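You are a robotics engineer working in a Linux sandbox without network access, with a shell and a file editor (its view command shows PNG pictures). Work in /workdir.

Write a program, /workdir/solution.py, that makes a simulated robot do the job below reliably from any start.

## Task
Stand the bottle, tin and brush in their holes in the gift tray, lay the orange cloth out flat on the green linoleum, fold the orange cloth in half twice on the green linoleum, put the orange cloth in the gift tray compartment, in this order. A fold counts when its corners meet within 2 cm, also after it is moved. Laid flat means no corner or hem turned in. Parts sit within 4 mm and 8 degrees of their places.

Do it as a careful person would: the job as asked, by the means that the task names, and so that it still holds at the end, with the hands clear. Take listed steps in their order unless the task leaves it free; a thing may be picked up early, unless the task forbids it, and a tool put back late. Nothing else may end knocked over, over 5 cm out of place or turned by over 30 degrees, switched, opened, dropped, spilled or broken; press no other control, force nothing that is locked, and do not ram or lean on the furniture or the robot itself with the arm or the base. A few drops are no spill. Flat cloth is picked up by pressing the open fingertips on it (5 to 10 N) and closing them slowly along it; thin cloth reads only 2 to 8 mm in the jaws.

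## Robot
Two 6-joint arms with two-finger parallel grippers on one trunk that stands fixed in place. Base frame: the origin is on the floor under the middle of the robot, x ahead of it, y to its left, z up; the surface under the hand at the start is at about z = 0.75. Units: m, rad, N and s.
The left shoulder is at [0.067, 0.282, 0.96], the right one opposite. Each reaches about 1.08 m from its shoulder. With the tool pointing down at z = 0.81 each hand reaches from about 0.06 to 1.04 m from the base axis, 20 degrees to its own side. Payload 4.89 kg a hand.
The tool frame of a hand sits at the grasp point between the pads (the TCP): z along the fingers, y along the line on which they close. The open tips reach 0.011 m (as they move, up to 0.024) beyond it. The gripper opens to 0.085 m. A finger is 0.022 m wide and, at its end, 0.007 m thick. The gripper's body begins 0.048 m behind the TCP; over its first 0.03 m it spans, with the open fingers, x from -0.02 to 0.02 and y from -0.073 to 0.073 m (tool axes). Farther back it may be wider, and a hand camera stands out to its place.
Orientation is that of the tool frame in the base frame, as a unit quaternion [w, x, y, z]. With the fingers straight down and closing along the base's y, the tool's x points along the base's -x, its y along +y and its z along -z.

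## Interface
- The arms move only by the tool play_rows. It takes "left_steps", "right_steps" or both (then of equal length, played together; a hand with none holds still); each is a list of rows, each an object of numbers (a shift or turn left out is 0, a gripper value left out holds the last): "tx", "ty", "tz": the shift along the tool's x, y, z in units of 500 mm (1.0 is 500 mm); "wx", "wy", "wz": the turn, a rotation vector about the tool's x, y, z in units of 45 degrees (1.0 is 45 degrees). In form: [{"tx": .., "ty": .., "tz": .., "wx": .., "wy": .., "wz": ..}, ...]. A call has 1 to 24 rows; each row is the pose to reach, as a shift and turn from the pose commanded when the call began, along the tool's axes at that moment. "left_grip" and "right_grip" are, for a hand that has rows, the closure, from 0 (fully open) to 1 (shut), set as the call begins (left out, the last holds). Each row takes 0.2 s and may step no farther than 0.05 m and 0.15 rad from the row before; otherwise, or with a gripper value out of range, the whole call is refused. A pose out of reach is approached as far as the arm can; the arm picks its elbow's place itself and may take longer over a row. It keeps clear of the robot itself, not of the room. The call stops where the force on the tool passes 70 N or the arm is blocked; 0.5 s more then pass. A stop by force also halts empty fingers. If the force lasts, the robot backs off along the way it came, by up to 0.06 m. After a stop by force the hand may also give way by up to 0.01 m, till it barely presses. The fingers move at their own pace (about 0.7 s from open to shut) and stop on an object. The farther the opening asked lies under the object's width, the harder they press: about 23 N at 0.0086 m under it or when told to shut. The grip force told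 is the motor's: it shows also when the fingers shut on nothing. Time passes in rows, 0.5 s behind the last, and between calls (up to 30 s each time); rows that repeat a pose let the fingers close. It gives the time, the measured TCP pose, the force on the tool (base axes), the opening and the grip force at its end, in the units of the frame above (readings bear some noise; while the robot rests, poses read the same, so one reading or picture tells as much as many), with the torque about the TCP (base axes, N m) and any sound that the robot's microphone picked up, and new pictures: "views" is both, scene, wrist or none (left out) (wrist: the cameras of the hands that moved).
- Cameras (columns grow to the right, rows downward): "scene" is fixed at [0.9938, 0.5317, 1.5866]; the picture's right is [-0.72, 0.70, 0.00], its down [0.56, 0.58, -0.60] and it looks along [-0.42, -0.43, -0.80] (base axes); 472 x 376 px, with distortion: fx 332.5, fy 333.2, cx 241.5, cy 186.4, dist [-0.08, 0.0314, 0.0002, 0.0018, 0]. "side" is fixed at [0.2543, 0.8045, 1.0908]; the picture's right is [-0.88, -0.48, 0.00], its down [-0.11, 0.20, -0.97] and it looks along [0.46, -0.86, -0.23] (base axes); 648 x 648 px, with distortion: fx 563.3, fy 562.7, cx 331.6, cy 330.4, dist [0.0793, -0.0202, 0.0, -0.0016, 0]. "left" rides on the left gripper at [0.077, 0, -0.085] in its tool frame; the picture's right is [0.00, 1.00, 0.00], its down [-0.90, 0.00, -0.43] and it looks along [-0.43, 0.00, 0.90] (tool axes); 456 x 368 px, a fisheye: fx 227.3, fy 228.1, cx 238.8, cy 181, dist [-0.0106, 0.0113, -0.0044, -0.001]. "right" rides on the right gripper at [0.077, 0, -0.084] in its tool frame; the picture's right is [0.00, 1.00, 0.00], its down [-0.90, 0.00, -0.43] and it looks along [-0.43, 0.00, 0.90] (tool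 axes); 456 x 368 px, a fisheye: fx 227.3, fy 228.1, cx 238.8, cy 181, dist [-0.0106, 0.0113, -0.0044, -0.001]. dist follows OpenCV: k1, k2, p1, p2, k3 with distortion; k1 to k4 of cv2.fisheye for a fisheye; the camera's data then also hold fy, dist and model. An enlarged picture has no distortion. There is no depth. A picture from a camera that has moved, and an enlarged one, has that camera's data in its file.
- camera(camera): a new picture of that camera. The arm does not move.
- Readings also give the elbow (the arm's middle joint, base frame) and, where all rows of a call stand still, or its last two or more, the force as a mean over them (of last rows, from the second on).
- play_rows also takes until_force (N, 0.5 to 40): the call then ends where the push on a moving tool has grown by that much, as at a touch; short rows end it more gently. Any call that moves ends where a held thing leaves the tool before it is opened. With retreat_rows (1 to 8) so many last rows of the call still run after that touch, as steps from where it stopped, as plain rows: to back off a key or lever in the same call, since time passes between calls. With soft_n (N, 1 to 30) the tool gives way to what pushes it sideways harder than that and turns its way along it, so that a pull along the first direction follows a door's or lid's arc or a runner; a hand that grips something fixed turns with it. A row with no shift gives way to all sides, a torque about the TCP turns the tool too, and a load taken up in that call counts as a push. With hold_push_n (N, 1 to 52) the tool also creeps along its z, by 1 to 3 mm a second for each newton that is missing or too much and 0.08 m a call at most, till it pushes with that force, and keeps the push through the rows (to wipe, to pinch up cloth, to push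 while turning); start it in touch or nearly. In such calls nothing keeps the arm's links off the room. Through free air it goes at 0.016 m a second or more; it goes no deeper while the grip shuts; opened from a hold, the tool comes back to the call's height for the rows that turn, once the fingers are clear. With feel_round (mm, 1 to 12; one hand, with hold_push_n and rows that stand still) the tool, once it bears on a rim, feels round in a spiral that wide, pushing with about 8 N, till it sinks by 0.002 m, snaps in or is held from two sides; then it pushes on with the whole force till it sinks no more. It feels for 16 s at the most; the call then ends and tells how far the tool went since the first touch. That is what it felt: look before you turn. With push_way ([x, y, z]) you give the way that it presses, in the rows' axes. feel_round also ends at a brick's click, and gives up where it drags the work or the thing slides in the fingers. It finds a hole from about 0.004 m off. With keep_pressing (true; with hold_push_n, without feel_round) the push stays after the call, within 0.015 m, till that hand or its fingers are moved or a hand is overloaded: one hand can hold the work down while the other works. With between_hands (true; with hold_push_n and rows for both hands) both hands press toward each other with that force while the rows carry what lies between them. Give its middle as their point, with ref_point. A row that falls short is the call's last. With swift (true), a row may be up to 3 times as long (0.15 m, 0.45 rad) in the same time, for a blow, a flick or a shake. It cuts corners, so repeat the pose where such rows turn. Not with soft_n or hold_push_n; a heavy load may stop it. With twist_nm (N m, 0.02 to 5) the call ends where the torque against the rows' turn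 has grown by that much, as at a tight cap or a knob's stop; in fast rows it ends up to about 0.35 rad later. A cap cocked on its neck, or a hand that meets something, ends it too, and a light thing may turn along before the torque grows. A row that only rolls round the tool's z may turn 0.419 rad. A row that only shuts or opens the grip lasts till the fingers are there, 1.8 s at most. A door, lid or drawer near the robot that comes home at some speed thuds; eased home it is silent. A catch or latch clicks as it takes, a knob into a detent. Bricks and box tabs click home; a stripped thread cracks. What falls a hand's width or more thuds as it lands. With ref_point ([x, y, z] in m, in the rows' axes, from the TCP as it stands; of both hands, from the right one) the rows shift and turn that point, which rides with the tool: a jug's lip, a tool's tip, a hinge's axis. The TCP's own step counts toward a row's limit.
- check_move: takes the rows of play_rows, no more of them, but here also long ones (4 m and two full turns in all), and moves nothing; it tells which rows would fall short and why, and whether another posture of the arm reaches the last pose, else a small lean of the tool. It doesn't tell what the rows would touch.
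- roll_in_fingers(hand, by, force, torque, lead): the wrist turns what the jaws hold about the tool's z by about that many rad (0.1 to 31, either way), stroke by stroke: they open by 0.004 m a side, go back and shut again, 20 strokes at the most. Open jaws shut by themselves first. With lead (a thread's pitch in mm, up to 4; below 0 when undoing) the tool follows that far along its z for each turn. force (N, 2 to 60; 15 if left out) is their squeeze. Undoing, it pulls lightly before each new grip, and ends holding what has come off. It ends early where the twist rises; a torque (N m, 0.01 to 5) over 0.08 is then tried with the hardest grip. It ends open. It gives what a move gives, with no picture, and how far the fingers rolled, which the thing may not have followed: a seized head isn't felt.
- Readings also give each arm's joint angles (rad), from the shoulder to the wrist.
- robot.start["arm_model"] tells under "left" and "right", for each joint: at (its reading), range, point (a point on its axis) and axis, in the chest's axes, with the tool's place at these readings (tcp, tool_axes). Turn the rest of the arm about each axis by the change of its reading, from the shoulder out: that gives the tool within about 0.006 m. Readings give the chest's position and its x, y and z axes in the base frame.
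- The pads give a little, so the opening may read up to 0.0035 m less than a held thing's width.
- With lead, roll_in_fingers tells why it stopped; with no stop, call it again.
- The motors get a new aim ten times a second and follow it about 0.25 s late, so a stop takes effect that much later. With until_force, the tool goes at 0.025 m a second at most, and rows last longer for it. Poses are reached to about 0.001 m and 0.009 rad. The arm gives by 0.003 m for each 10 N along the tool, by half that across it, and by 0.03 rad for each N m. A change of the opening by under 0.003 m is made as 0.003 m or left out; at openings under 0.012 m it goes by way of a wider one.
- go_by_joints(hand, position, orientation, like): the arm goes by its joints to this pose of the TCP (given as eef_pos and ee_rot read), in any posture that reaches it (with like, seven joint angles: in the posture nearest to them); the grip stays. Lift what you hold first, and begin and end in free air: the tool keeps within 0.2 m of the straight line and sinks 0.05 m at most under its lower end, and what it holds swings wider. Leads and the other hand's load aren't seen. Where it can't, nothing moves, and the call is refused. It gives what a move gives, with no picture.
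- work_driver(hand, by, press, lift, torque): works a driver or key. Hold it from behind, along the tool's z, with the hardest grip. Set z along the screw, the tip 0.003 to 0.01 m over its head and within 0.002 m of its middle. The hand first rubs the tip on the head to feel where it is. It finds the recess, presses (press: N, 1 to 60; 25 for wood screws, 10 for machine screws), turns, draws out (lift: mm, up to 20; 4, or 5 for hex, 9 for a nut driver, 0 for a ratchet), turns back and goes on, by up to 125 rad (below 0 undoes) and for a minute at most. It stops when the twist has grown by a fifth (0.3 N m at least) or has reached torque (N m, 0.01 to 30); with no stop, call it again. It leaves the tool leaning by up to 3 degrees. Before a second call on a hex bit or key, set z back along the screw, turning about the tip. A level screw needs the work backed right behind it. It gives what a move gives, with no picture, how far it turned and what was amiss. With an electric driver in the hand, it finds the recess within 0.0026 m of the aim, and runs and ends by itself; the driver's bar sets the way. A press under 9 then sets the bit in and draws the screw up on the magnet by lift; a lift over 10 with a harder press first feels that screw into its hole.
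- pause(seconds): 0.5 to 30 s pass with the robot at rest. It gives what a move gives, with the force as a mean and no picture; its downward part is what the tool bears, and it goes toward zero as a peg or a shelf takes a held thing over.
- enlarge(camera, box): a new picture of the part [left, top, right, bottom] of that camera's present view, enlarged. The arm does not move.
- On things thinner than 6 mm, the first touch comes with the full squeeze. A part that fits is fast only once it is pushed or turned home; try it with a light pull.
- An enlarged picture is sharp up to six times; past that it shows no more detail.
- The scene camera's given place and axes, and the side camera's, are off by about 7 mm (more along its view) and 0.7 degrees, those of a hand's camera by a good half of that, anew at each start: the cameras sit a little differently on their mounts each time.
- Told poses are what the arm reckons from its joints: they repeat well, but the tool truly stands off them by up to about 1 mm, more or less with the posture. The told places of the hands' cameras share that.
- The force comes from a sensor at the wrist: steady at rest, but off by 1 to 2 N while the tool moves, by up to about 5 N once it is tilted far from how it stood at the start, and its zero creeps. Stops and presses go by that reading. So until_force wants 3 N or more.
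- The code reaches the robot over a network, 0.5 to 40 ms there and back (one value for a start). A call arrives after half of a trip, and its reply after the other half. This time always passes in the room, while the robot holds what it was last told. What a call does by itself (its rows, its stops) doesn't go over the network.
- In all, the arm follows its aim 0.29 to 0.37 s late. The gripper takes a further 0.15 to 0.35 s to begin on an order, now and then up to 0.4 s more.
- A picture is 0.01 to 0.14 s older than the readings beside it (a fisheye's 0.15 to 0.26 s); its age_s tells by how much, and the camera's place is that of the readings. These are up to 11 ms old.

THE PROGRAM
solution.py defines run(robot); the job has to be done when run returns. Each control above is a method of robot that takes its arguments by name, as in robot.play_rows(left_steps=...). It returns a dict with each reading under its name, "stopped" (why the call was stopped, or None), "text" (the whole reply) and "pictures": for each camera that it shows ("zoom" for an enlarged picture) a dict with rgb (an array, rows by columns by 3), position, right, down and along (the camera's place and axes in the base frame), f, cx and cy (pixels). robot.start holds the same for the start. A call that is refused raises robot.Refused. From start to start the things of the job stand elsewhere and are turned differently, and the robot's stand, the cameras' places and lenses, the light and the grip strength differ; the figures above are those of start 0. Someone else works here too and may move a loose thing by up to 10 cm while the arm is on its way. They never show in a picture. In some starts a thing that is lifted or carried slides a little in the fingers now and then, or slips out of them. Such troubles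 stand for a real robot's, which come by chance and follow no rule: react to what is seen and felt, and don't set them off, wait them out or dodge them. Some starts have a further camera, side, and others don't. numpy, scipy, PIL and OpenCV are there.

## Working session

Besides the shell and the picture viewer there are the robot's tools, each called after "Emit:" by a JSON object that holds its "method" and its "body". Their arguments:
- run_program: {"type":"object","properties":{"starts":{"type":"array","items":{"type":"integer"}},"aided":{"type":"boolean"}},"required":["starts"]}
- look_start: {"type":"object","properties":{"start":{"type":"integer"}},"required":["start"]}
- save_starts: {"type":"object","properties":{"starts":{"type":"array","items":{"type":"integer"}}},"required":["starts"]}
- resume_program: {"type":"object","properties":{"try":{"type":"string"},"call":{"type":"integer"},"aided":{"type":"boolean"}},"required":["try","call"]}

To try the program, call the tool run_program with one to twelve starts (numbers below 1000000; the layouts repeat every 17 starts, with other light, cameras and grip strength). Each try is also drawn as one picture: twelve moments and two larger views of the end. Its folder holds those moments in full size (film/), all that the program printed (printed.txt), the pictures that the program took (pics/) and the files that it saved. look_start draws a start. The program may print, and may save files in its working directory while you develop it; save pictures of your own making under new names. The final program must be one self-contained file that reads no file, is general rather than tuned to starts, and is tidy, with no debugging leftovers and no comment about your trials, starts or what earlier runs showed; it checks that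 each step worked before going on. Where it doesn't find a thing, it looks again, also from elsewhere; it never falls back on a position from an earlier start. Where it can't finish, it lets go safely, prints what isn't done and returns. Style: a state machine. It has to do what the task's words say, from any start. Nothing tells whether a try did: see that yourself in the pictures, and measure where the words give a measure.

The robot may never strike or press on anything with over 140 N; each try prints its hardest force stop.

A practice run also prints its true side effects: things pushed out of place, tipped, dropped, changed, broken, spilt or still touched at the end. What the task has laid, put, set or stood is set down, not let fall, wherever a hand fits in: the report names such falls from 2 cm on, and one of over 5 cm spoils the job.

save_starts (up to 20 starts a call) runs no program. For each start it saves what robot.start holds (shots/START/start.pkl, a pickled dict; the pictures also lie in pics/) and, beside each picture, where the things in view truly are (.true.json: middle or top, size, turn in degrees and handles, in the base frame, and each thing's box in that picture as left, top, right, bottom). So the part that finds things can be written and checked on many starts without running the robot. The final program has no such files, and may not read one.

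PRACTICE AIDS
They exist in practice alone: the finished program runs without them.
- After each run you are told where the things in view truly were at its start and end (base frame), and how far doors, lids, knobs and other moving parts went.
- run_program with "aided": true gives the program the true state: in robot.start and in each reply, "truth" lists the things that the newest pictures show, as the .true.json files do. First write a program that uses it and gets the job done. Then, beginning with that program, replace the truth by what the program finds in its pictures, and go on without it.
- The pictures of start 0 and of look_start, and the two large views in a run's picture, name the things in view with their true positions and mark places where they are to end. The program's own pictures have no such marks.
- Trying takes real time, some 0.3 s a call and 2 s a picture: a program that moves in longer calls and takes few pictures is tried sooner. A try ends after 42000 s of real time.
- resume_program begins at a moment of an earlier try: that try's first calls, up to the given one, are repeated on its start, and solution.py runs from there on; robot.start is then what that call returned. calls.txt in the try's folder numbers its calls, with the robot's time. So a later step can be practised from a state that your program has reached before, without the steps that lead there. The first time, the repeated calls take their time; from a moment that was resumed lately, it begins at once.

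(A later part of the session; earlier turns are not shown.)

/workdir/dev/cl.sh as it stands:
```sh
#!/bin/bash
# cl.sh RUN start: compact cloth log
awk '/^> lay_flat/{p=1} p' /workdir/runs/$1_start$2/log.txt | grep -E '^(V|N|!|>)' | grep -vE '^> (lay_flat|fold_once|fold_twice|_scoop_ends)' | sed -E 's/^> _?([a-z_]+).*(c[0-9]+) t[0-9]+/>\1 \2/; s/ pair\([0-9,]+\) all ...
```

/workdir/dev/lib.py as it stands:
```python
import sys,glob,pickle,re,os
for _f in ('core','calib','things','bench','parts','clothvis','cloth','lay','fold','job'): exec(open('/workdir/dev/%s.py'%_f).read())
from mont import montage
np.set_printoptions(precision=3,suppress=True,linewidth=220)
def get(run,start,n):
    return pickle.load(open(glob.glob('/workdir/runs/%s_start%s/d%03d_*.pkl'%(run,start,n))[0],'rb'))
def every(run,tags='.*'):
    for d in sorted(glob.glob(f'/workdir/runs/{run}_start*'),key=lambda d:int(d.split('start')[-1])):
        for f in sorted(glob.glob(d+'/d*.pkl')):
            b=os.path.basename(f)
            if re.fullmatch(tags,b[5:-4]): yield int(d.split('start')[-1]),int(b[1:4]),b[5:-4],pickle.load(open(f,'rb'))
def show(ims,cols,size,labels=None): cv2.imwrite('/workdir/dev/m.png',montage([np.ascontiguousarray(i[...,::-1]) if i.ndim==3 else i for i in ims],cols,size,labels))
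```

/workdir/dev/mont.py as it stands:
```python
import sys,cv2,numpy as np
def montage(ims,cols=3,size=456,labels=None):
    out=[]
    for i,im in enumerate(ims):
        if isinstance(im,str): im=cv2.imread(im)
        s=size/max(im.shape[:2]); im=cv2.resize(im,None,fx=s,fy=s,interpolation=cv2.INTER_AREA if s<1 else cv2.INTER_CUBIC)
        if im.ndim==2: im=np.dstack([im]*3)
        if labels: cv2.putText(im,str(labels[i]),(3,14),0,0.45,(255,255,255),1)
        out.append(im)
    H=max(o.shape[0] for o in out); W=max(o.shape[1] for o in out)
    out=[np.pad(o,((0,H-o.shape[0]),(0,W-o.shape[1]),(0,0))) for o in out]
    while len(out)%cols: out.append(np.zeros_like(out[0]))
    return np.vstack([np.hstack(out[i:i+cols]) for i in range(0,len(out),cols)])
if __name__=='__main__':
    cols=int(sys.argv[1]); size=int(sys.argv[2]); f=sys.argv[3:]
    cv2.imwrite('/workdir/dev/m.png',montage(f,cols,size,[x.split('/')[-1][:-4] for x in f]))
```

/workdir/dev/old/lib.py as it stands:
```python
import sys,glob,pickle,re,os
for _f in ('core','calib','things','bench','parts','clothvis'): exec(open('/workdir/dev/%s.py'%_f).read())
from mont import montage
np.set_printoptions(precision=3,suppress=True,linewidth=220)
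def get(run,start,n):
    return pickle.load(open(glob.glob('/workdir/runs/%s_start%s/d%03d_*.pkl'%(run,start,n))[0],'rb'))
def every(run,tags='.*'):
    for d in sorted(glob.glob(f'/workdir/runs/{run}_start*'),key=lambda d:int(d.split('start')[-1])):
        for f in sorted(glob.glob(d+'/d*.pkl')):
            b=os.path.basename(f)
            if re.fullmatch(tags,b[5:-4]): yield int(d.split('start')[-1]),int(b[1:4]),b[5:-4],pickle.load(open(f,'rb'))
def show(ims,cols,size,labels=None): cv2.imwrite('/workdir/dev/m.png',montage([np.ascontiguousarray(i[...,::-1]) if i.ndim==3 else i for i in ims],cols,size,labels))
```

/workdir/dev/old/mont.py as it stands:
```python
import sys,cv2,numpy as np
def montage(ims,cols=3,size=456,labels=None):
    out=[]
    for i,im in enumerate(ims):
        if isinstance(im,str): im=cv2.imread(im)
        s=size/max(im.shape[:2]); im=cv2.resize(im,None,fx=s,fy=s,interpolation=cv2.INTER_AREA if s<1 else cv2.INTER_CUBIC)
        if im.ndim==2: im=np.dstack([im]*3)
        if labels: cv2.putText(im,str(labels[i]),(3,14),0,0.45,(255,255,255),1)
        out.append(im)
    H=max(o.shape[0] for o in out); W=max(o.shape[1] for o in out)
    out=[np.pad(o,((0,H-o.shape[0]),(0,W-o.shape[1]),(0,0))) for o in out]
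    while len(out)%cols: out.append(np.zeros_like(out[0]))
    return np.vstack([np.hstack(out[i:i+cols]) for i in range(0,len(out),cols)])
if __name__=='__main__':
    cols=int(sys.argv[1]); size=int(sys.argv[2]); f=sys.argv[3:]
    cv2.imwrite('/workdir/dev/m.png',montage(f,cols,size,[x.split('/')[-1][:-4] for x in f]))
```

Emit:
{"method": "run_program", "body": {"starts": [63,64,66,67,70,71,72,74], "aided": true}}

```text
start 63: the program ran to its end; ended at 431 s after 269 calls; force stops 0; side effects: none; picture: runs/034_start63/film.png
truly, at the start (base frame, m): oak gift tray middle [0.87, -0.138, 0.765], turned -101.0 degrees; oil bottle middle [0.653, -0.317, 0.794], turned -25.0 degrees; beeswax tin middle [0.659, -0.147, 0.765], turned -86.0 degrees; wax brush middle [0.657, -0.219, 0.77], turned -157.0 degrees; orange cloth middle [0.84, 0.368, 0.769], its own corners [[0.75, 0.315, 0.751], [0.842, 0.351, 0.751], [0.905, 0.47, 0.751], [0.821, 0.31, 0.777]], 21% lying open; green linoleum top [0.79, 0.07, 0.75], turned -90.0 degrees; gift tray compartment top [0.902, -0.144, 0.755], turned -101.0 degrees; walnut finial middle [0.77, -0.53, 0.993], turned -90.0 degrees
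truly, at the end (base frame, m): oak gift tray middle [0.868, -0.139, 0.765], turned -104.0 degrees; oil bottle middle [0.786, -0.047, 0.802], turned -29.0 degrees; beeswax tin middle [0.771, -0.108, 0.783], turned 15.0 degrees; wax brush middle [0.755, -0.179, 0.782], turned -104.0 degrees; orange cloth middle [0.896, -0.141, 0.76], its own corners [[0.843, -0.07, 0.764], [0.847, -0.063, 0.763], [0.841, -0.064, 0.758], [0.842, -0.073, 0.767]], 26% lying open; green linoleum top [0.79, 0.07, 0.75], turned -90.0 degrees; gift tray compartment top [0.9, -0.147, 0.755], turned -104.0 degrees; walnut finial middle [0.77, -0.53, 0.993], turned -90.0 degrees; chair spindle middle [0.77, -0.56, 0.904], turned -90.0 degrees; crest rail middle [0.77, -0.59, 0.968], turned -90.0 degrees; chair spindle middle [0.77, -0.59, 0.904], turned -90.0 degrees; doll chair middle [0.72, -0.59, 0.871], turned -90.0 degrees
 lo0.26 top25 z(14,13,8,17) pair(8,6) all(13,11)

start 64: the program ran to its end; ended at 399 s after 272 calls; force stops 0; side effects: none; picture: runs/034_start64/film.png
truly, at the start (base frame, m): oak gift tray middle [0.794, -0.244, 0.765], turned -91.0 degrees; oil bottle middle [0.757, -0.438, 0.794], turned -146.0 degrees; beeswax tin middle [0.574, -0.132, 0.765], turned -35.0 degrees; wax brush middle [0.591, -0.288, 0.77], turned 44.0 degrees; orange cloth middle [0.684, 0.36, 0.768], its own corners [[0.574, 0.337, 0.754], [0.667, 0.346, 0.751], [0.762, 0.458, 0.751], [0.678, 0.297, 0.763]], 24% lying open; green linoleum top [0.74, 0.07, 0.75], turned -90.0 degrees; gift tray compartment top [0.827, -0.245, 0.755], turned -91.0 degrees; walnut finial middle [0.72, -0.53, 0.993], turned -90.0 degrees; chair spindle middle [0.72, -0.56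, 0.904], turned -90.0 degrees; crest rail middle [0.72, -0.59, 0.968], turned -90.0 degrees; chair spindle middle [0.72, -0.59, 0.904], turned -90.0 degrees; chair spindle middle [0.72, -0.62, 0.904], turned -90.0 degrees; walnut finial middle [0.72, -0.65, 0.993], turned -90.0 degrees; doll chair middle [0.67, -0.59, 0.871], turned -90.0 degrees; scrap tray middle [0.91, -0.42, 0.765], turned -90.0 degrees
truly, at the end (base frame, m): oak gift tray middle [0.794, -0.244, 0.765], turned -91.0 degrees; oil bottle middle [0.694, -0.173, 0.802], turned 152.0 degrees; beeswax tin middle [0.693, -0.235, 0.783], turned 35.0 degrees; wax brush middle [0.692, -0.309, 0.782], turned 89.0 degrees; orange cloth middle [0.819, -0.25, 0.759], its own corners [[0.754, -0.305, 0.759], [0.755, -0.319, 0.758], [0.756, -0.317, 0.756], [0.758, -0.313, 0.764]], 27% lying open; green linoleum top [0.74, 0.07, 0.75], turned -90.0 degrees; gift tray compartment top [0.827, -0.245, 0.755], turned -91.0 degrees; walnut finial middle [0.72, -0.53, 0.993], turned -90.0 degrees; chair spindle middle [0.72, -0.56, 0.904], turned -90.0 degrees; crest rail middle [0.72, -0.59, 0.968], turned -90.0 degrees; chair spindle middle [0.72, -0.59, 0.904], turned -90.0 degrees; doll chair middle [0.67, -0.59, 0.871], turned -90.0 degrees
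! tool; the commanded pose is now the measured one. lo0.27 top21 z(9,8,6,14) pair(10,9) all(14,14)

start 66: the program ran to its end; ended at 638 s after 435 calls; force stops 1, the hardest at 70 N; side effects: none; picture: runs/034_start66/film.png
truly, at the start (base frame, m): oak gift tray middle [0.887, -0.164, 0.765], turned -60.0 degrees; oil bottle middle [0.66, -0.454, 0.794], turned -52.0 degrees; beeswax tin middle [0.635, -0.208, 0.765], turned -97.0 degrees; wax brush middle [0.614, -0.313, 0.77], turned -85.0 degrees; orange cloth middle [0.774, 0.293, 0.765], its own corners [[0.708, 0.229, 0.751], [0.761, 0.281, 0.751], [0.811, 0.406, 0.751], [0.807, 0.226, 0.751]], 27% lying open; green linoleum top [0.79, 0.02, 0.75], turned -90.0 degrees; gift tray compartment top [0.915, -0.147, 0.755], turned -60.0 degrees; walnut finial middle [0.77, -0.58, 0.993], turned -90.0 degrees; chair spindle middle [0.77, -0.61, 0.904], turned -90.0 degrees; crest rail middle [0.77, -0.64, 0.968], turned -90.0 degrees; chair spindle middle [0.77, -0.64, 0.904], turned -90.0 degrees; doll chair middle [0.72, -0.64, 0.871], turned -90.0 degrees
truly, at the end (base frame, m): oak gift tray middle [0.904, -0.253, 0.765], turned -60.0 degrees; oil bottle middle [0.781, -0.242, 0.802], turned -52.0 degrees; beeswax tin middle [0.813, -0.296, 0.783], turned -133.0 degrees; wax brush middle [0.848, -0.359, 0.782], turned -60.0 degrees; orange cloth middle [0.705, 0.056, 0.753], its own corners [[0.576, -0.082, 0.752], [0.583, 0.193, 0.751], [0.832, 0.195, 0.755], [0.839, -0.075, 0.751]], 91% lying open; green linoleum top [0.79, 0.02, 0.75], turned -90.0 degrees; gift tray compartment top [0.933, -0.237, 0.755], turned -60.0 degrees; walnut finial middle [0.77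, -0.58, 0.993], turned -90.0 degrees; chair spindle middle [0.77, -0.61, 0.904], turned -90.0 degrees; crest rail middle [0.77, -0.64, 0.968], turned -90.0 degrees; chair spindle middle [0.77, -0.64, 0.904], turned -90.0 degrees; doll chair middle [0.72, -0.64, 0.871], turned -90.0 degrees
!the cloth is not in the fingers. !the cloth has not slid as a whole. !the cloth has not slid as a whole. !the cloth is not in the fingers. !he cloth does not come to lie at the table's edge. !the cloth is not in the fingers. !ompartment, putting the tray back and checking it. lo0.91 top24 z(2,1,5,1) pair(263,263) all(377,377)

start 67: the program ran to its end; ended at 490 s after 291 calls; force stops 0; side effects: none; picture: runs/034_start67/film.png
truly, at the start (base frame, m): oak gift tray middle [0.876, -0.303, 0.765], turned -119.0 degrees; oil bottle middle [0.71, -0.539, 0.794], turned 59.0 degrees; beeswax tin middle [0.632, -0.383, 0.765], turned 108.0 degrees; wax brush middle [0.623, -0.468, 0.77], turned -114.0 degrees; orange cloth middle [0.72, 0.198, 0.765], its own corners [[0.634, 0.138, 0.751], [0.703, 0.182, 0.751], [0.788, 0.298, 0.751], [0.792, 0.135, 0.751]], 25% lying open; green linoleum top [0.74, -0.08, 0.75], turned -90.0 degrees; gift tray compartment top [0.905, -0.319, 0.755], turned -119.0 degrees; walnut finial middle [0.72, -0.68, 0.993], turned -90.0 degrees; chair spindle middle [0.72, -0.71, 0.904], turned -90.0 degrees; crest rail middle [0.72, -0.74, 0.968], turned -90.0 degrees
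truly, at the end (base frame, m): oak gift tray middle [0.889, -0.311, 0.765], turned -118.0 degrees; oil bottle middle [0.834, -0.202, 0.802], turned 58.0 degrees; beeswax tin middle [0.804, -0.257, 0.783], turned 91.0 degrees; wax brush middle [0.77, -0.321, 0.782], turned -118.0 degrees; orange cloth middle [0.92, -0.32, 0.759], its own corners [[0.889, -0.235, 0.762], [0.889, -0.234, 0.757], [0.888, -0.232, 0.756], [0.888, -0.237, 0.763]], 26% lying open; green linoleum top [0.74, -0.08, 0.75], turned -90.0 degrees; gift tray compartment top [0.918, -0.327, 0.755], turned -118.0 degrees; walnut finial middle [0.72, -0.68, 0.993], turned -90.0 degrees; chair spindle middle [0.72, -0.71, 0.904], turned -90.0 degrees; crest rail middle [0.72, -0.74, 0.968], turned -90.0 degrees; chair spindle middle [0.72, -0.74, 0.904], turned -90.0 degrees; doll chair middle [0.67, -0.74, 0.871], turned -90.0 degrees
 lo0.26 top24 z(12,7,6,13) pair(2,2) all(9,5)

start 70: the program ran to its end; ended at 346 s after 233 calls; force stops 0; side effects: none; picture: runs/034_start70/film.png
truly, at the start (base frame, m): oak gift tray middle [0.832, -0.234, 0.765], turned -84.0 degrees; oil bottle middle [0.76, -0.416, 0.794], turned -124.0 degrees; beeswax tin middle [0.637, -0.14, 0.765], turned -164.0 degrees; wax brush middle [0.633, -0.312, 0.77], turned 40.0 degrees; orange cloth middle [0.782, 0.41, 0.768], its own corners [[0.669, 0.375, 0.77], [0.775, 0.418, 0.751], [0.792, 0.506, 0.751], [0.742, 0.344, 0.776]], 25% lying open; green linoleum top [0.79, 0.07, 0.75], turned -90.0 degrees; gift tray compartment top [0.865, -0.23, 0.755], turned -84.0 degrees; walnut finial middle [0.77, -0.53, 0.993], turned -90.0 degrees; crest rail middle [0.77, -0.59, 0.968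], turned -90.0 degrees; chair spindle middle [0.77, -0.56, 0.904], turned -90.0 degrees; chair spindle middle [0.77, -0.59, 0.904], turned -90.0 degrees; doll chair middle [0.72, -0.59, 0.871], turned -90.0 degrees; walnut finial middle [0.77, -0.65, 0.993], turned -90.0 degrees; chair spindle middle [0.77, -0.62, 0.904], turned -90.0 degrees
truly, at the end (base frame, m): oak gift tray middle [0.832, -0.234, 0.765], turned -84.0 degrees; oil bottle middle [0.724, -0.176, 0.802], turned -125.0 degrees; beeswax tin middle [0.73, -0.236, 0.783], turned 128.0 degrees; wax brush middle [0.739, -0.309, 0.782], turned -84.0 degrees; orange cloth middle [0.858, -0.236, 0.76], its own corners [[0.802, -0.302, 0.76], [0.802, -0.31, 0.758], [0.803, -0.315, 0.756], [0.805, -0.305, 0.762]], 27% lying open; green linoleum top [0.79, 0.07, 0.75], turned -90.0 degrees; gift tray compartment top [0.865, -0.23, 0.755], turned -84.0 degrees; walnut finial middle [0.77, -0.53, 0.993], turned -90.0 degrees; chair spindle middle [0.77, -0.56, 0.904], turned -90.0 degrees; crest rail middle [0.77, -0.59, 0.968], turned -90.0 degrees; chair spindle middle [0.77, -0.59, 0.904], turned -90.0 degrees; doll chair middle [0.72, -0.59, 0.871], turned -90.0 degrees
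 lo0.27 top23 z(10,8,6,12) pair(5,5) all(14,13)

start 71: the program ran to its end; ended at 401 s after 269 calls; force stops 0; side effects: none; picture: runs/034_start71/film.png
truly, at the start (base frame, m): oak gift tray middle [0.831, -0.155, 0.765], turned 76.0 degrees; oil bottle middle [0.584, -0.274, 0.794], turned -34.0 degrees; beeswax tin middle [0.6, -0.101, 0.765], turned -102.0 degrees; wax brush middle [0.573, -0.195, 0.77], turned 106.0 degrees; orange cloth middle [0.765, 0.367, 0.769], its own corners [[0.683, 0.302, 0.751], [0.753, 0.35, 0.751], [0.79, 0.477, 0.751], [0.797, 0.303, 0.751]], 22% lying open; green linoleum top [0.74, 0.12, 0.75], turned -90.0 degrees; gift tray compartment top [0.799, -0.147, 0.755], turned 76.0 degrees; walnut finial middle [0.72, -0.48, 0.993], turned -90.0 degrees; chair spindle middle [0.72, -0.51, 0.904], turned -90.0 degrees; crest rail middle [0.72, -0.54, 0.968], turned -90.0 degrees; chair spindle middle [0.72, -0.54, 0.904], turned -90.0 degrees; doll chair middle [0.67, -0.54, 0.871], turned -90.0 degrees
truly, at the end (base frame, m): oak gift tray middle [0.833, -0.158, 0.765], turned 75.0 degrees; oil bottle middle [0.913, -0.252, 0.802], turned 17.0 degrees; beeswax tin middle [0.928, -0.191, 0.783], turned -69.0 degrees; wax brush middle [0.947, -0.121, 0.782], turned -105.0 degrees; orange cloth middle [0.799, -0.149, 0.759], its own corners [[0.719, -0.184, 0.759], [0.718, -0.198, 0.759], [0.718, -0.199, 0.757], [0.728, -0.201, 0.759]], 26% lying open; green linoleum top [0.74, 0.12, 0.75], turned -90.0 degrees; gift tray compartment top [0.801, -0.149, 0.755], turned 75.0 degrees; walnut finial middle [0.72, -0.48, 0.993], turned -90.0 degrees; chair spindle middle [0.72, -0.51, 0.904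], turned -90.0 degrees; crest rail middle [0.72, -0.54, 0.968], turned -90.0 degrees; chair spindle middle [0.72, -0.54, 0.904], turned -90.0 degrees; doll chair middle [0.67, -0.54, 0.871], turned -90.0 degrees
 lo0.26 top24 z(9,9,7,9) pair(14,14) all(19,19)

start 72: the program ran to its end; ended at 402 s after 276 calls; force stops 0; side effects: none; picture: runs/034_start72/film.png
truly, at the start (base frame, m): oak gift tray middle [0.875, -0.195, 0.765], turned -82.0 degrees; oil bottle middle [0.646, -0.472, 0.794], turned 147.0 degrees; beeswax tin middle [0.652, -0.235, 0.765], turned -131.0 degrees; wax brush middle [0.773, -0.46, 0.77], turned -114.0 degrees; orange cloth middle [0.759, 0.273, 0.769], its own corners [[0.672, 0.238, 0.751], [0.761, 0.247, 0.751], [0.842, 0.361, 0.751], [0.748, 0.206, 0.78]], 21% lying open; green linoleum top [0.74, 0.02, 0.75], turned -90.0 degrees; gift tray compartment top [0.907, -0.191, 0.755], turned -82.0 degrees; walnut finial middle [0.72, -0.58, 0.993], turned -90.0 degrees; chair spindle middle [0.72, -0.61, 0.904], turned -90.0 degrees; crest rail middle [0.72, -0.64, 0.968], turned -90.0 degrees; chair spindle middle [0.72, -0.64, 0.904], turned -90.0 degrees; doll chair middle [0.67, -0.64, 0.871], turned -90.0 degrees; chair spindle middle [0.72, -0.67, 0.904], turned -90.0 degrees; scrap tray middle [0.91, -0.47, 0.765], turned -90.0 degrees; walnut finial middle [0.72, -0.7, 0.993], turned -90.0 degrees
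truly, at the end (base frame, m): oak gift tray middle [0.875, -0.197, 0.765], turned -82.0 degrees; oil bottle middle [0.764, -0.142, 0.802], turned 147.0 degrees; beeswax tin middle [0.774, -0.204, 0.783], turned 162.0 degrees; wax brush middle [0.784, -0.277, 0.782], turned -82.0 degrees; orange cloth middle [0.897, -0.188, 0.76], its own corners [[0.824, -0.135, 0.76], [0.828, -0.129, 0.758], [0.819, -0.129, 0.756], [0.825, -0.138, 0.766]], 26% lying open; green linoleum top [0.74, 0.02, 0.75], turned -90.0 degrees; gift tray compartment top [0.907, -0.192, 0.755], turned -82.0 degrees; walnut finial middle [0.72, -0.58, 0.993], turned -90.0 degrees; chair spindle middle [0.72, -0.61, 0.904], turned -90.0 degrees; crest rail middle [0.72, -0.64, 0.968], turned -90.0 degrees; chair spindle middle [0.72, -0.64, 0.904], turned -90.0 degrees; doll chair middle [0.67, -0.64, 0.871], turned -90.0 degrees
 lo0.26 top26 z(10,8,6,16) pair(9,9) all(15,11)

start 74: the program ran to its end; ended at 515 s after 324 calls; force stops 0; side effects: none; picture: runs/034_start74/film.png
truly, at the start (base frame, m): oak gift tray middle [0.881, -0.116, 0.765], turned -87.0 degrees; oil bottle middle [0.622, -0.321, 0.794], turned -168.0 degrees; beeswax tin middle [0.667, -0.159, 0.765], turned 9.0 degrees; wax brush middle [0.598, -0.24, 0.77], turned 80.0 degrees; orange cloth middle [0.73, 0.358, 0.766], its own corners [[0.649, 0.317, 0.751], [0.72, 0.345, 0.751], [0.816, 0.448, 0.751], [0.727, 0.291, 0.765]], 22% lying open; green linoleum top [0.74, 0.12, 0.75], turned -90.0 degrees; gift tray compartment top [0.914, -0.114, 0.755], turned -87.0 degrees; walnut finial middle [0.72, -0.48, 0.993], turned -90.0 degrees; crest rail middle [0.72, -0.54, 0.968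], turned -90.0 degrees; chair spindle middle [0.72, -0.51, 0.904], turned -90.0 degrees; chair spindle middle [0.72, -0.54, 0.904], turned -90.0 degrees; doll chair middle [0.67, -0.54, 0.871], turned -90.0 degrees; walnut finial middle [0.72, -0.6, 0.993], turned -90.0 degrees; chair spindle middle [0.72, -0.57, 0.904], turned -90.0 degrees
truly, at the end (base frame, m): oak gift tray middle [0.868, -0.12, 0.765], turned -86.0 degrees; oil bottle middle [0.762, -0.057, 0.802], turned -132.0 degrees; beeswax tin middle [0.767, -0.119, 0.783], turned 79.0 degrees; wax brush middle [0.771, -0.192, 0.782], turned -86.0 degrees; orange cloth middle [0.896, -0.111, 0.76], its own corners [[0.828, -0.055, 0.761], [0.823, -0.053, 0.756], [0.819, -0.059, 0.757], [0.826, -0.056, 0.761]], 27% lying open; green linoleum top [0.74, 0.12, 0.75], turned -90.0 degrees; gift tray compartment top [0.901, -0.118, 0.755], turned -86.0 degrees; walnut finial middle [0.72, -0.48, 0.993], turned -90.0 degrees; chair spindle middle [0.72, -0.51, 0.904], turned -90.0 degrees; crest rail middle [0.72, -0.54, 0.968], turned -90.0 degrees; chair spindle middle [0.72, -0.54, 0.904], turned -90.0 degrees; doll chair middle [0.67, -0.54, 0.871], turned -90.0 degrees
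 lo0.27 top23 z(11,6,7,11) pair(7,7) all(11,10)
```

```bash
cd /workdir/dev; sed -i 's/pair\\(\[0-9,\]+\\) all\\(\[0-9\]{3},\[0-9\]+\\)/pair\\([0-9]{3},[0-9]+\\) all\\([0-9]{3},[0-9]+\\)/' cl.sh; for s in 66 71; do echo "== $s"; ./cl.sh 034 $s | cut -c1-210; done; for s in 63 64 67 70 72 74; do echo "== $s"; ./cl.sh 034 $s | cut -c1-170 | awk '/>fold/{exit} {print}' | sed -E 's/ N [lr].*//' | tail -n +4; done; grep '^!' ../runs/034_start64/log.txt
```

```text
== 66

V #38 lo0.27 top44 z(1,1,1,1) a0.266 s(97,204,119,227) c(3,34,19,14) b33  >glide c85
V #39 lo0.29 top36 z(1,1,1,1) a0.277 s(109,191,119,222) c(5,45,19,14) b40  >lay_roughly c93 N l(765,129) f0.4 (36, 2) w1.5 N r(781,-58) f0.9 (36, 3) w2.5
V #42 lo0.89 top23 z(1,2,0,2) a0.852 s(233,272,266,256) c(23,0,5,4) b19 hid
V #43 lo0.89 top23 z(1,2,0,2) a0.852 s(232,272,269,255) c(22,0,5,5) b19  >glide c121
V #44 lo0.88 top22 z(1,2,2,2) a0.842 s(230,273,268,254) c(24,0,5,4) b20  >comb c129 >glide c129
V #45 lo0.91 top21 z(1,2,2,16) a0.872 s(245,272,263,267) c(18,1,5,7) b14  >stretch c137
V #46 lo0.97 top16 z(1,2,2,16) a0.940 s(270,272,271,273) c(3,1,2,4) b3  >stretch c145
V #47 lo0.99 top16 z(1,2,2,16) a0.941 s(271,272,271,273) c(3,1,3,0) b3  >wheel c153 >wheel c159
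V #48 lo0.99 top16 z(1,2,2,16) a0.950 s(273,274,272,273) c(3,1,1,1) b3  >fold c167 >glide c167
V #49 lo0.85 top26 z(1,2,2,16) a0.818 s(264,271,208,271) c(6,4,1,5) b8  >glide c175
V #50 lo0.85 top26 z(1,2,2,16) a0.820 s(266,272,210,266) c(5,3,1,8) b10  ! the cloth is not in the fingers. #50 >let_go c188
V #51 lo0.85 top26 z(1,2,2,16) a0.822 s(267,272,211,265) c(5,3,3,10) b11 hid
V #52 lo0.85 top26 z(1,2,2,16) a0.819 s(267,272,209,267) c(5,3,3,8) b9  >glide c197
V #53 lo0.98 top16 z(1,2,2,16) a0.935 s(270,275,267,270) c(3,0,1,1) b2  >fold c205 >glide c205
V #54 lo0.81 top26 z(1,2,2,16) a0.785 s(237,271,215,275) c(4,2,1,1) b11  ! the cloth has not slid as a whole. #54 >let_go c212
V #55 lo0.81 top26 z(1,2,2,16) a0.787 s(238,272,216,275) c(4,2,1,1) b10 
V #56 lo0.81 top26 z(1,2,2,16) a0.786 s(237,272,215,275) c(4,2,1,1) b10  >stretch c216
V #57 lo0.97 top16 z(1,2,2,16) a0.935 s(271,273,268,270) c(3,1,1,1) b4  >glide c224
V #58 lo0.95 top16 z(1,2,2,16) a0.924 s(266,273,268,269) c(3,1,1,2) b3  >stretch c232
V #59 lo0.99 top16 z(1,2,4,16) a0.951 s(273,274,273,273) c(0,1,0,2) b3  >fold c240 >glide c240
V #60 lo0.82 top27 z(1,2,4,16) a0.788 s(235,271,218,274) c(3,2,1,1) b9  ! the cloth has not slid as a whole. #60 >let_go c247
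V #61 lo0.82 top27 z(1,2,4,16) a0.788 s(235,271,218,274) c(3,2,1,1) b9 
V #62 lo0.82 top27 z(1,2,4,16) a0.787 s(235,271,218,274) c(3,2,0,1) b9  >lay_by_hem c251 N l(840,181) f0.0 (30, 3) w2.9 r(836,-65) f0.0 (30, 2) w2.9
V #64 lo0.96 top15 z(3,1,10,1) a0.935 s(264,273,271,273) c(0,1,1,10) b7  >stretch c266
V #65 lo0.95 top14 z(3,1,9,1) a0.919 s(261,269,272,272) c(2,1,2,4) b3  >stretch c274
V #66 lo0.94 top12 z(2,1,4,1) a0.917 s(265,267,267,271) c(3,1,2,5) b5  >glide c282
V #67 lo0.80 top25 z(2,1,4,1) a0.773 s(218,271,231,268) c(2,1,0,5) b7  >comb c290 >glide c290
V #68 lo0.79 top19 z(2,1,3,1) a0.756 s(200,270,238,270) c(0,5,4,6) b8  >stretch c298
V #69 lo0.93 top11 z(3,1,3,1) a0.891 s(264,268,262,266) c(3,1,1,1) b4  >stretch c306
V #70 lo0.97 top13 z(2,1,5,1) a0.928 s(268,269,267,273) c(2,1,1,2) b4  >wheel c314 >wheel c320
V #71 lo0.98 top11 z(2,1,5,1) a0.943 s(272,271,271,270) c(1,3,1,1) b3  >fold c328 >glide c328
V #72 lo0.87 top22 z(2,1,5,1) a0.841 s(263,271,222,270) c(5,5,1,4) b9  ! the cloth is not in the fingers. #72 >let_go c341
V #73 lo0.87 top22 z(2,1,5,1) a0.842 s(263,271,223,270) c(5,5,1,4) b9  >glide c345
V #74 lo0.98 top10 z(2,1,5,1) a0.934 s(269,273,268,270) c(1,3,1,1) b3  >fold c353 >glide c353
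V #75 lo0.84 top26 z(2,1,5,1) a0.811 s(241,270,224,273) c(2,4,1,1) b6  >glide c361
V #76 lo0.76 top20 z(2,1,5,1) a0.740 s(222,270,203,274) c(2,5,1,1) b9  >glide c369
V #77 lo0.76 top20 z(2,1,5,1) a0.740 s(222,270,203,274) c(1,5,0,1) b9  >glide c377
V #78 lo0.76 top19 z(2,1,5,1) a0.739 s(222,270,203,274) c(2,5,1,1) b9  >glide c385
V #79 lo0.76 top19 z(2,1,5,1) a0.741 s(222,270,203,274) c(1,5,0,1) b9  >glide c393
V #80 lo0.76 top19 z(2,1,5,1) a0.742 s(223,270,203,274) c(1,5,0,1) b9  ! the cloth does not come to lie at the table's edge. #80 >let_go c401
V #81 lo0.76 top19 z(2,1,5,1) a0.742 s(222,270,203,274) c(1,5,0,1) b8  >glide c403
V #82 lo0.95 top19 z(2,1,5,1) a0.915 s(269,273,256,273) c(1,3,1,2) b6  >fold c411 >glide c411
V #83 lo0.92 top22 z(2,1,5,1) a0.894 s(262,269,252,275) c(2,4,1,1) b5  >glide c419
V #84 lo0.91 top24 z(2,1,5,1) a0.875 s(255,270,247,274) c(1,4,0,1) b7  ! the cloth is not in the fingers. #84 >let_go c432 ! Not done: the first fold, the second fold, putting the cloth in the compartment, putt
== 71

V #39 lo0.22 top62 z(1,1,1,1) a0.251 s(95,191,114,212) c(8,31,20,13) b30  >glide c88
V #40 lo0.24 top50 z(1,1,1,1) a0.254 s(95,180,110,210) c(6,27,14,15) b30  >lay_roughly c96 N l(713,234) f0.6 (35, 2) w1.6 N r(710,61) f2.0 (35, 3) w2.3
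V #43 lo0.86 top32 z(2,4,-20,18) a0.818 s(221,271,250,253) c(10,1,4,6) b14 hid
V #44 lo0.86 top32 z(2,4,-20,18) a0.818 s(221,270,256,251) c(9,2,4,10) b10  >glide c124
V #45 lo0.89 top27 z(2,3,5,16) a0.865 s(233,273,272,253) c(8,0,4,8) b9  >comb c132 >glide c132
V #46 lo0.95 top13 z(2,3,4,13) a0.922 s(268,273,269,267) c(20,0,5,5) b14  >stretch c139
V #47 lo0.98 top15 z(2,3,5,15) a0.949 s(274,273,272,274) c(4,1,0,4) b3  >wheel c147 >wheel c153
V #48 lo0.98 top15 z(2,3,5,15) a0.959 s(275,274,275,274) c(1,4,2,1) b3  >fold c161 >glide c161
V #49 lo0.97 top15 z(1,-1,5,15) a0.936 s(269,272,270,274) c(0,4,1,2) b3 
V #53 lo0.51 top15 z(9,4,4,11) pair(8,8) all(274,274) a0.487 s(138,278,136,276) c(4,3,1,1) b3  >fold c184 >glide c184
V #54 lo0.51 top15 z(9,4,4,12) pair(9,9) all(273,273) a0.485 s(275,137,277,137) c(1,3,5,3) b4  >glide c192
V #55 lo0.50 top14 z(7,4,4,11) pair(10,9) all(274,274) a0.483 s(275,137,276,137) c(1,4,4,3) b4 
V #59 lo0.25 top23 z(5,4,3,4) pair(11,11) all(15,15) a0.245 s(135,138,135,141) c(1,0,5,2) b4  >stow c215 >glide c215
V #60 lo0.27 top21 z(4,3,2,4) pair(11,11) all(15,15) a0.250 s(139,142,137,140) c(5,2,3,2) b4  >glide c223 >slide c230 >scoop_corner c240 >lay_in c246 >tidy_up c252
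V #66 lo0.26 top24 z(9,9,7,9) pair(14,14) all(19,19) a0.245 s(138,139,137,138) c(4,0,3,5) b4  >stands c256 >measure c258 >stands c260 >measure c262 >stands c264 >measure c266
== 63
V #41 lo0.85 top32 z(1,1,8,2) a0.822 s(268,263,260,215) c(3,2,7,7) b13  >stretch c117
V #42 lo0.87 top18 z(1,1,5,1) a0.836 s(268,263,256,234) c(2,1,1,4) b7 hid
V #43 lo0.87 top18 z(1,1,5,1) a0.834 s(268,263,255,234) c(2,1,0,5) b8  >comb c127 >glide c127
V #44 lo0.94 top12 z(1,1,2,1) a0.905 s(273,268,261,262) c(1,2,0,5) b5  >stretch c134
V #45 lo0.95 top10 z(1,1,2,1) a0.930 s(272,271,267,270) c(1,1,2,0) b4  >wheel c142 >wheel c148
== 64
V #44 lo0.93 top22 z(1,1,1,1) a0.886 s(243,270,270,261) c(13,0,5,3) b13  >glide c124
V #45 lo0.96 top12 z(1,1,1,1) a0.921 s(262,272,270,267) c(6,0,5,3) b5  >stretch c131
V #46 lo0.96 top8 z(1,1,1,1) a0.920 s(268,270,268,270) c(1,2,1,3) b5  >stretch c139
V #47 lo0.95 top11 z(1,1,1,1) a0.931 s(271,271,269,270) c(3,1,2,0) b3  >glide c147
V #48 lo0.96 top11 z(1,1,1,1) a0.919 s(268,269,266,272) c(3,1,2,0) b5  >stretch c154
V #49 lo0.97 top8 z(1,1,1,1) a0.928 s(269,270,270,272) c(1,2,0,3) b3  >wheel c162 >wheel c167
== 67
V #44 lo0.91 top21 z(1,2,5,16) a0.891 s(261,273,271,245) c(8,4,5,6) b8  >stretch c131
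V #45 lo0.94 top18 z(1,2,5,18) a0.917 s(271,268,267,271) c(8,1,1,6) b5  >glide c139
V #46 lo0.91 top18 z(1,2,4,18) a0.891 s(265,272,261,263) c(8,2,2,5) b5  >stretch c147
V #47 lo0.99 top18 z(1,1,3,18) a0.969 s(275,275,276,277) c(10,0,1,1) b7  >stretch c155
V #48 lo1.00 top17 z(1,2,4,17) a0.980 s(276,278,277,278) c(5,1,1,2) b3  >glide c163
V #49 lo0.98 top17 z(1,2,4,17) a0.974 s(278,276,275,277) c(4,1,1,2) b3  >wheel c171 >wheel c176
== 70
V #39 lo0.69 top35 z(1,5,4,1) a0.677 s(210,250,250,218) c(9,17,5,5) b18  >comb c107 >glide c107
V #40 lo0.96 top11 z(1,5,1,3) a0.929 s(272,269,263,267) c(3,0,4,2) b6  >stretch c115
V #41 lo0.98 top8 z(1,4,1,3) a0.952 s(274,272,271,273) c(1,1,1,2) b3  >wheel c123 >wheel c129
== 72
V #42 lo0.91 top28 z(1,7,0,-1) a0.872 s(240,272,266,266) c(0,0,2,6) b16 hid
V #43 lo0.91 top28 z(1,7,0,-1) a0.866 s(235,271,266,266) c(2,1,1,6) b14  >glide c123
V #44 lo0.96 top11 z(1,7,1,4) a0.924 s(265,272,267,269) c(2,1,2,5) b4  >stretch c131
V #45 lo0.95 top9 z(1,7,1,1) a0.909 s(264,268,268,268) c(1,2,1,5) b6 hid
V #46 lo0.95 top9 z(1,7,1,1) a0.910 s(264,269,268,268) c(1,1,2,5) b6  >glide c141
V #47 lo0.95 top12 z(1,7,1,1) a0.909 s(269,268,266,267) c(2,2,2,5) b6  >stretch c149
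V #48 lo0.98 top7 z(1,7,1,1) a0.938 s(272,273,269,271) c(1,1,2,0) b4  >wheel c157 >wheel c163
== 74
V #42 lo0.85 top24 z(1,3,1,15) a0.837 s(273,252,267,239) c(9,1,10,2) b16  >glide c119
V #43 lo0.83 top27 z(1,3,1,15) a0.810 s(270,241,258,235) c(9,1,11,3) b12  >stretch c126
V #44 lo0.80 top17 z(1,2,1,15) a0.743 s(257,233,239,231) c(4,3,7,1) b16 hid
V #45 lo0.80 top17 z(1,2,1,15) a0.776 s(258,238,260,230) c(2,4,13,2) b12  >glide c136
V #46 lo0.86 top15 z(1,2,1,15) a0.835 s(268,255,264,238) c(1,2,11,0) b12  >stretch c144
V #47 lo0.81 top16 z(1,2,1,15) a0.784 s(257,244,264,237) c(2,5,12,2) b15  >comb c152 >glide c152
V #48 lo0.82 top17 z(1,2,1,15) a0.804 s(259,247,263,238) c(1,3,11,1) b15  >stretch c160
V #49 lo0.75 top19 z(1,2,1,15) a0.722 s(243,234,252,229) c(4,6,17,1) b17 hid
V #50 lo0.75 top19 z(1,2,1,15) a0.722 s(243,235,253,227) c(3,5,16,2) b17  >glide c170
V #51 lo0.81 top32 z(1,2,1,15) a0.780 s(264,264,232,236) c(0,1,11,1) b25  >stretch c177
V #52 lo0.82 top29 z(1,2,1,15) a0.792 s(262,255,249,235) c(1,2,9,2) b15  >wheel c185
V #53 lo0.82 top20 z(1,1,1,14) a0.790 s(239,262,246,250) c(3,1,1,14) b17  >comb c193 >glide c193
V #54 lo0.91 top16 z(1,2,2,14) a0.886 s(266,265,269,256) c(2,0,1,6) b9  >stretch c202
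V #55 lo0.98 top14 z(1,2,3,14) a0.962 s(273,274,275,274) c(2,2,2,1) b4  >wheel c210
! Trouble with standing the parts in their holes: a move was stopped: stopped in row 6 (right hand): the held thing left the tool; the commanded pose is now the measured one. #19
```

```bash
cd /workdir/dev; export PYTHONPATH=$PYTHONPATH:/workdir/dev:/workdir; cat > t48.py <<'E'
import sys
from lib import *
ims=[];lab=[]
for a in sys.argv[1:]:
    run,st,ns=a.split(':')
    for n in ns.split(','):
        ims.append(get(run,st,int(n))['pic']['rgb']); lab.append(f'{st} #{n}')
show(ims,4,400,lab)
E
python3 t48.py 034:66:48,49,54,67 034:74:42,43,44,46,47,48,49,51,52,54 034:63:41,42; grep -A9 "^V #43" ../runs/034_start74/log.txt | cut -c1-200;  grep -A9 "^V #48" ../runs/034_start74/log.txt | cut -c1-200
```

```text
V #43 lo0.83 top27 z(1,3,1,15) pair(257,257) all(350,350) a0.810 s(270,241,258,235) c(9,1,11,3) b12 
> _stretch #43 c126 t179
    c127 182.7 6 {'left_grip': 0.91, 'right_grip': 0.91, 'swift': True} l [0.835 0.206 0.811] F[ 0.6  0.6 -0.4] w8.4 r [0.631 0.099 0.812] F[ 0.   0.4 -0.3] w8.0  
    c128 185.8 8 {} l [0.87  0.225 0.754] F[-1.   0.1  0. ] w8.0 r [0.596 0.082 0.752] F[0.2 0.2 0.2] w8.0  
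    c129 187.0 3 {'hold_push_n': 5} l [0.87  0.225 0.752] F[-1.5 -0.1  5.1] w8.0 r [0.596 0.082 0.751] F[-0.7 -0.5  6.1] w7.6  
    c130 189.3 8 {'hold_push_n': 5} l [0.894 0.237 0.752] F[-1.7 -2.1  5. ] w8.0 r [0.572 0.069 0.75 ] F[2.5 1.4 3.4] w7.6  
    c131 190.5 3 {'left_grip': 0.71, 'right_grip': 0.71} l [0.9  0.24 0.76] F[-0.7  0.2 -0.3] w25.2 r [0.564 0.065 0.761] F[ 0.2  0.1 -0.1] w24.8  
    c132 191.5 2 {} l [0.9  0.24 0.81] F[-0.3 -0.1 -1.5] w25.2 r [0.564 0.065 0.81 ] F[ 0.1  0.8 -0.5] w24.8  
> lay_flat #43 c132 t192
    c133 193.4 6 {'left_grip': 0.0, 'right_grip': 0.0, 'swift': True} l [0.737 0.148 1.033] F[ 0.4  0.2 -0.9] w85.2 r [ 0.538 -0.18   1.04 ] F[ 0.5  0.4 -0.5] w84.8  
V #48 lo0.82 top17 z(1,2,1,15) pair(260,260) all(359,359) a0.804 s(259,247,263,238) c(1,3,11,1) b15 
> _stretch #48 c160 t234
    c161 236.9 6 {'left_grip': 0.91, 'right_grip': 0.91, 'swift': True} l [0.796 0.236 0.811] F[ 0.   0.4 -0.3] w9.2 r [0.632 0.08  0.812] F[ 0.   0.9 -0.8] w8.0  
    c162 240.6 8 {} l [0.824 0.265 0.754] F[-0.1  0.   0.3] w7.6 r [0.601 0.054 0.753] F[ 0.4  0.6 -0.1] w8.0  
    c163 241.8 3 {'hold_push_n': 5} l [0.824 0.265 0.752] F[-1.3  0.2  6.1] w7.6 r [0.603 0.054 0.751] F[-0.5 -0.1  5.8] w7.6  
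    c164 244.2 9 {'hold_push_n': 5} l [0.844 0.283 0.752] F[-2.4 -3.5  4.8] w7.6 r [0.582 0.035 0.751] F[2.2 3.5 4.2] w8.4  
    c165 245.5 3 {'left_grip': 0.71, 'right_grip': 0.71} l [0.85  0.291 0.761] F[-0.2 -0.5  0.3] w24.8 r [0.574 0.028 0.76 ] F[ 0.2  0.3 -0.9] w25.2  
    c166 246.7 2 {} l [0.85  0.291 0.811] F[-0.2  1.1 -0.3] w24.8 r [0.574 0.028 0.81 ] F[ 0.2  0.3 -0.8] w25.2  
> lay_flat #48 c166 t247
    c167 248.7 4 {'left_grip': 0.0, 'right_grip': 0.0, 'swift': True} l [0.713 0.156 1.033] F[ 0.7  0.3 -0.2] w84.8 r [ 0.538 -0.179  1.04 ] F[ 0.1  0.6 -0.7] w85.2  
```

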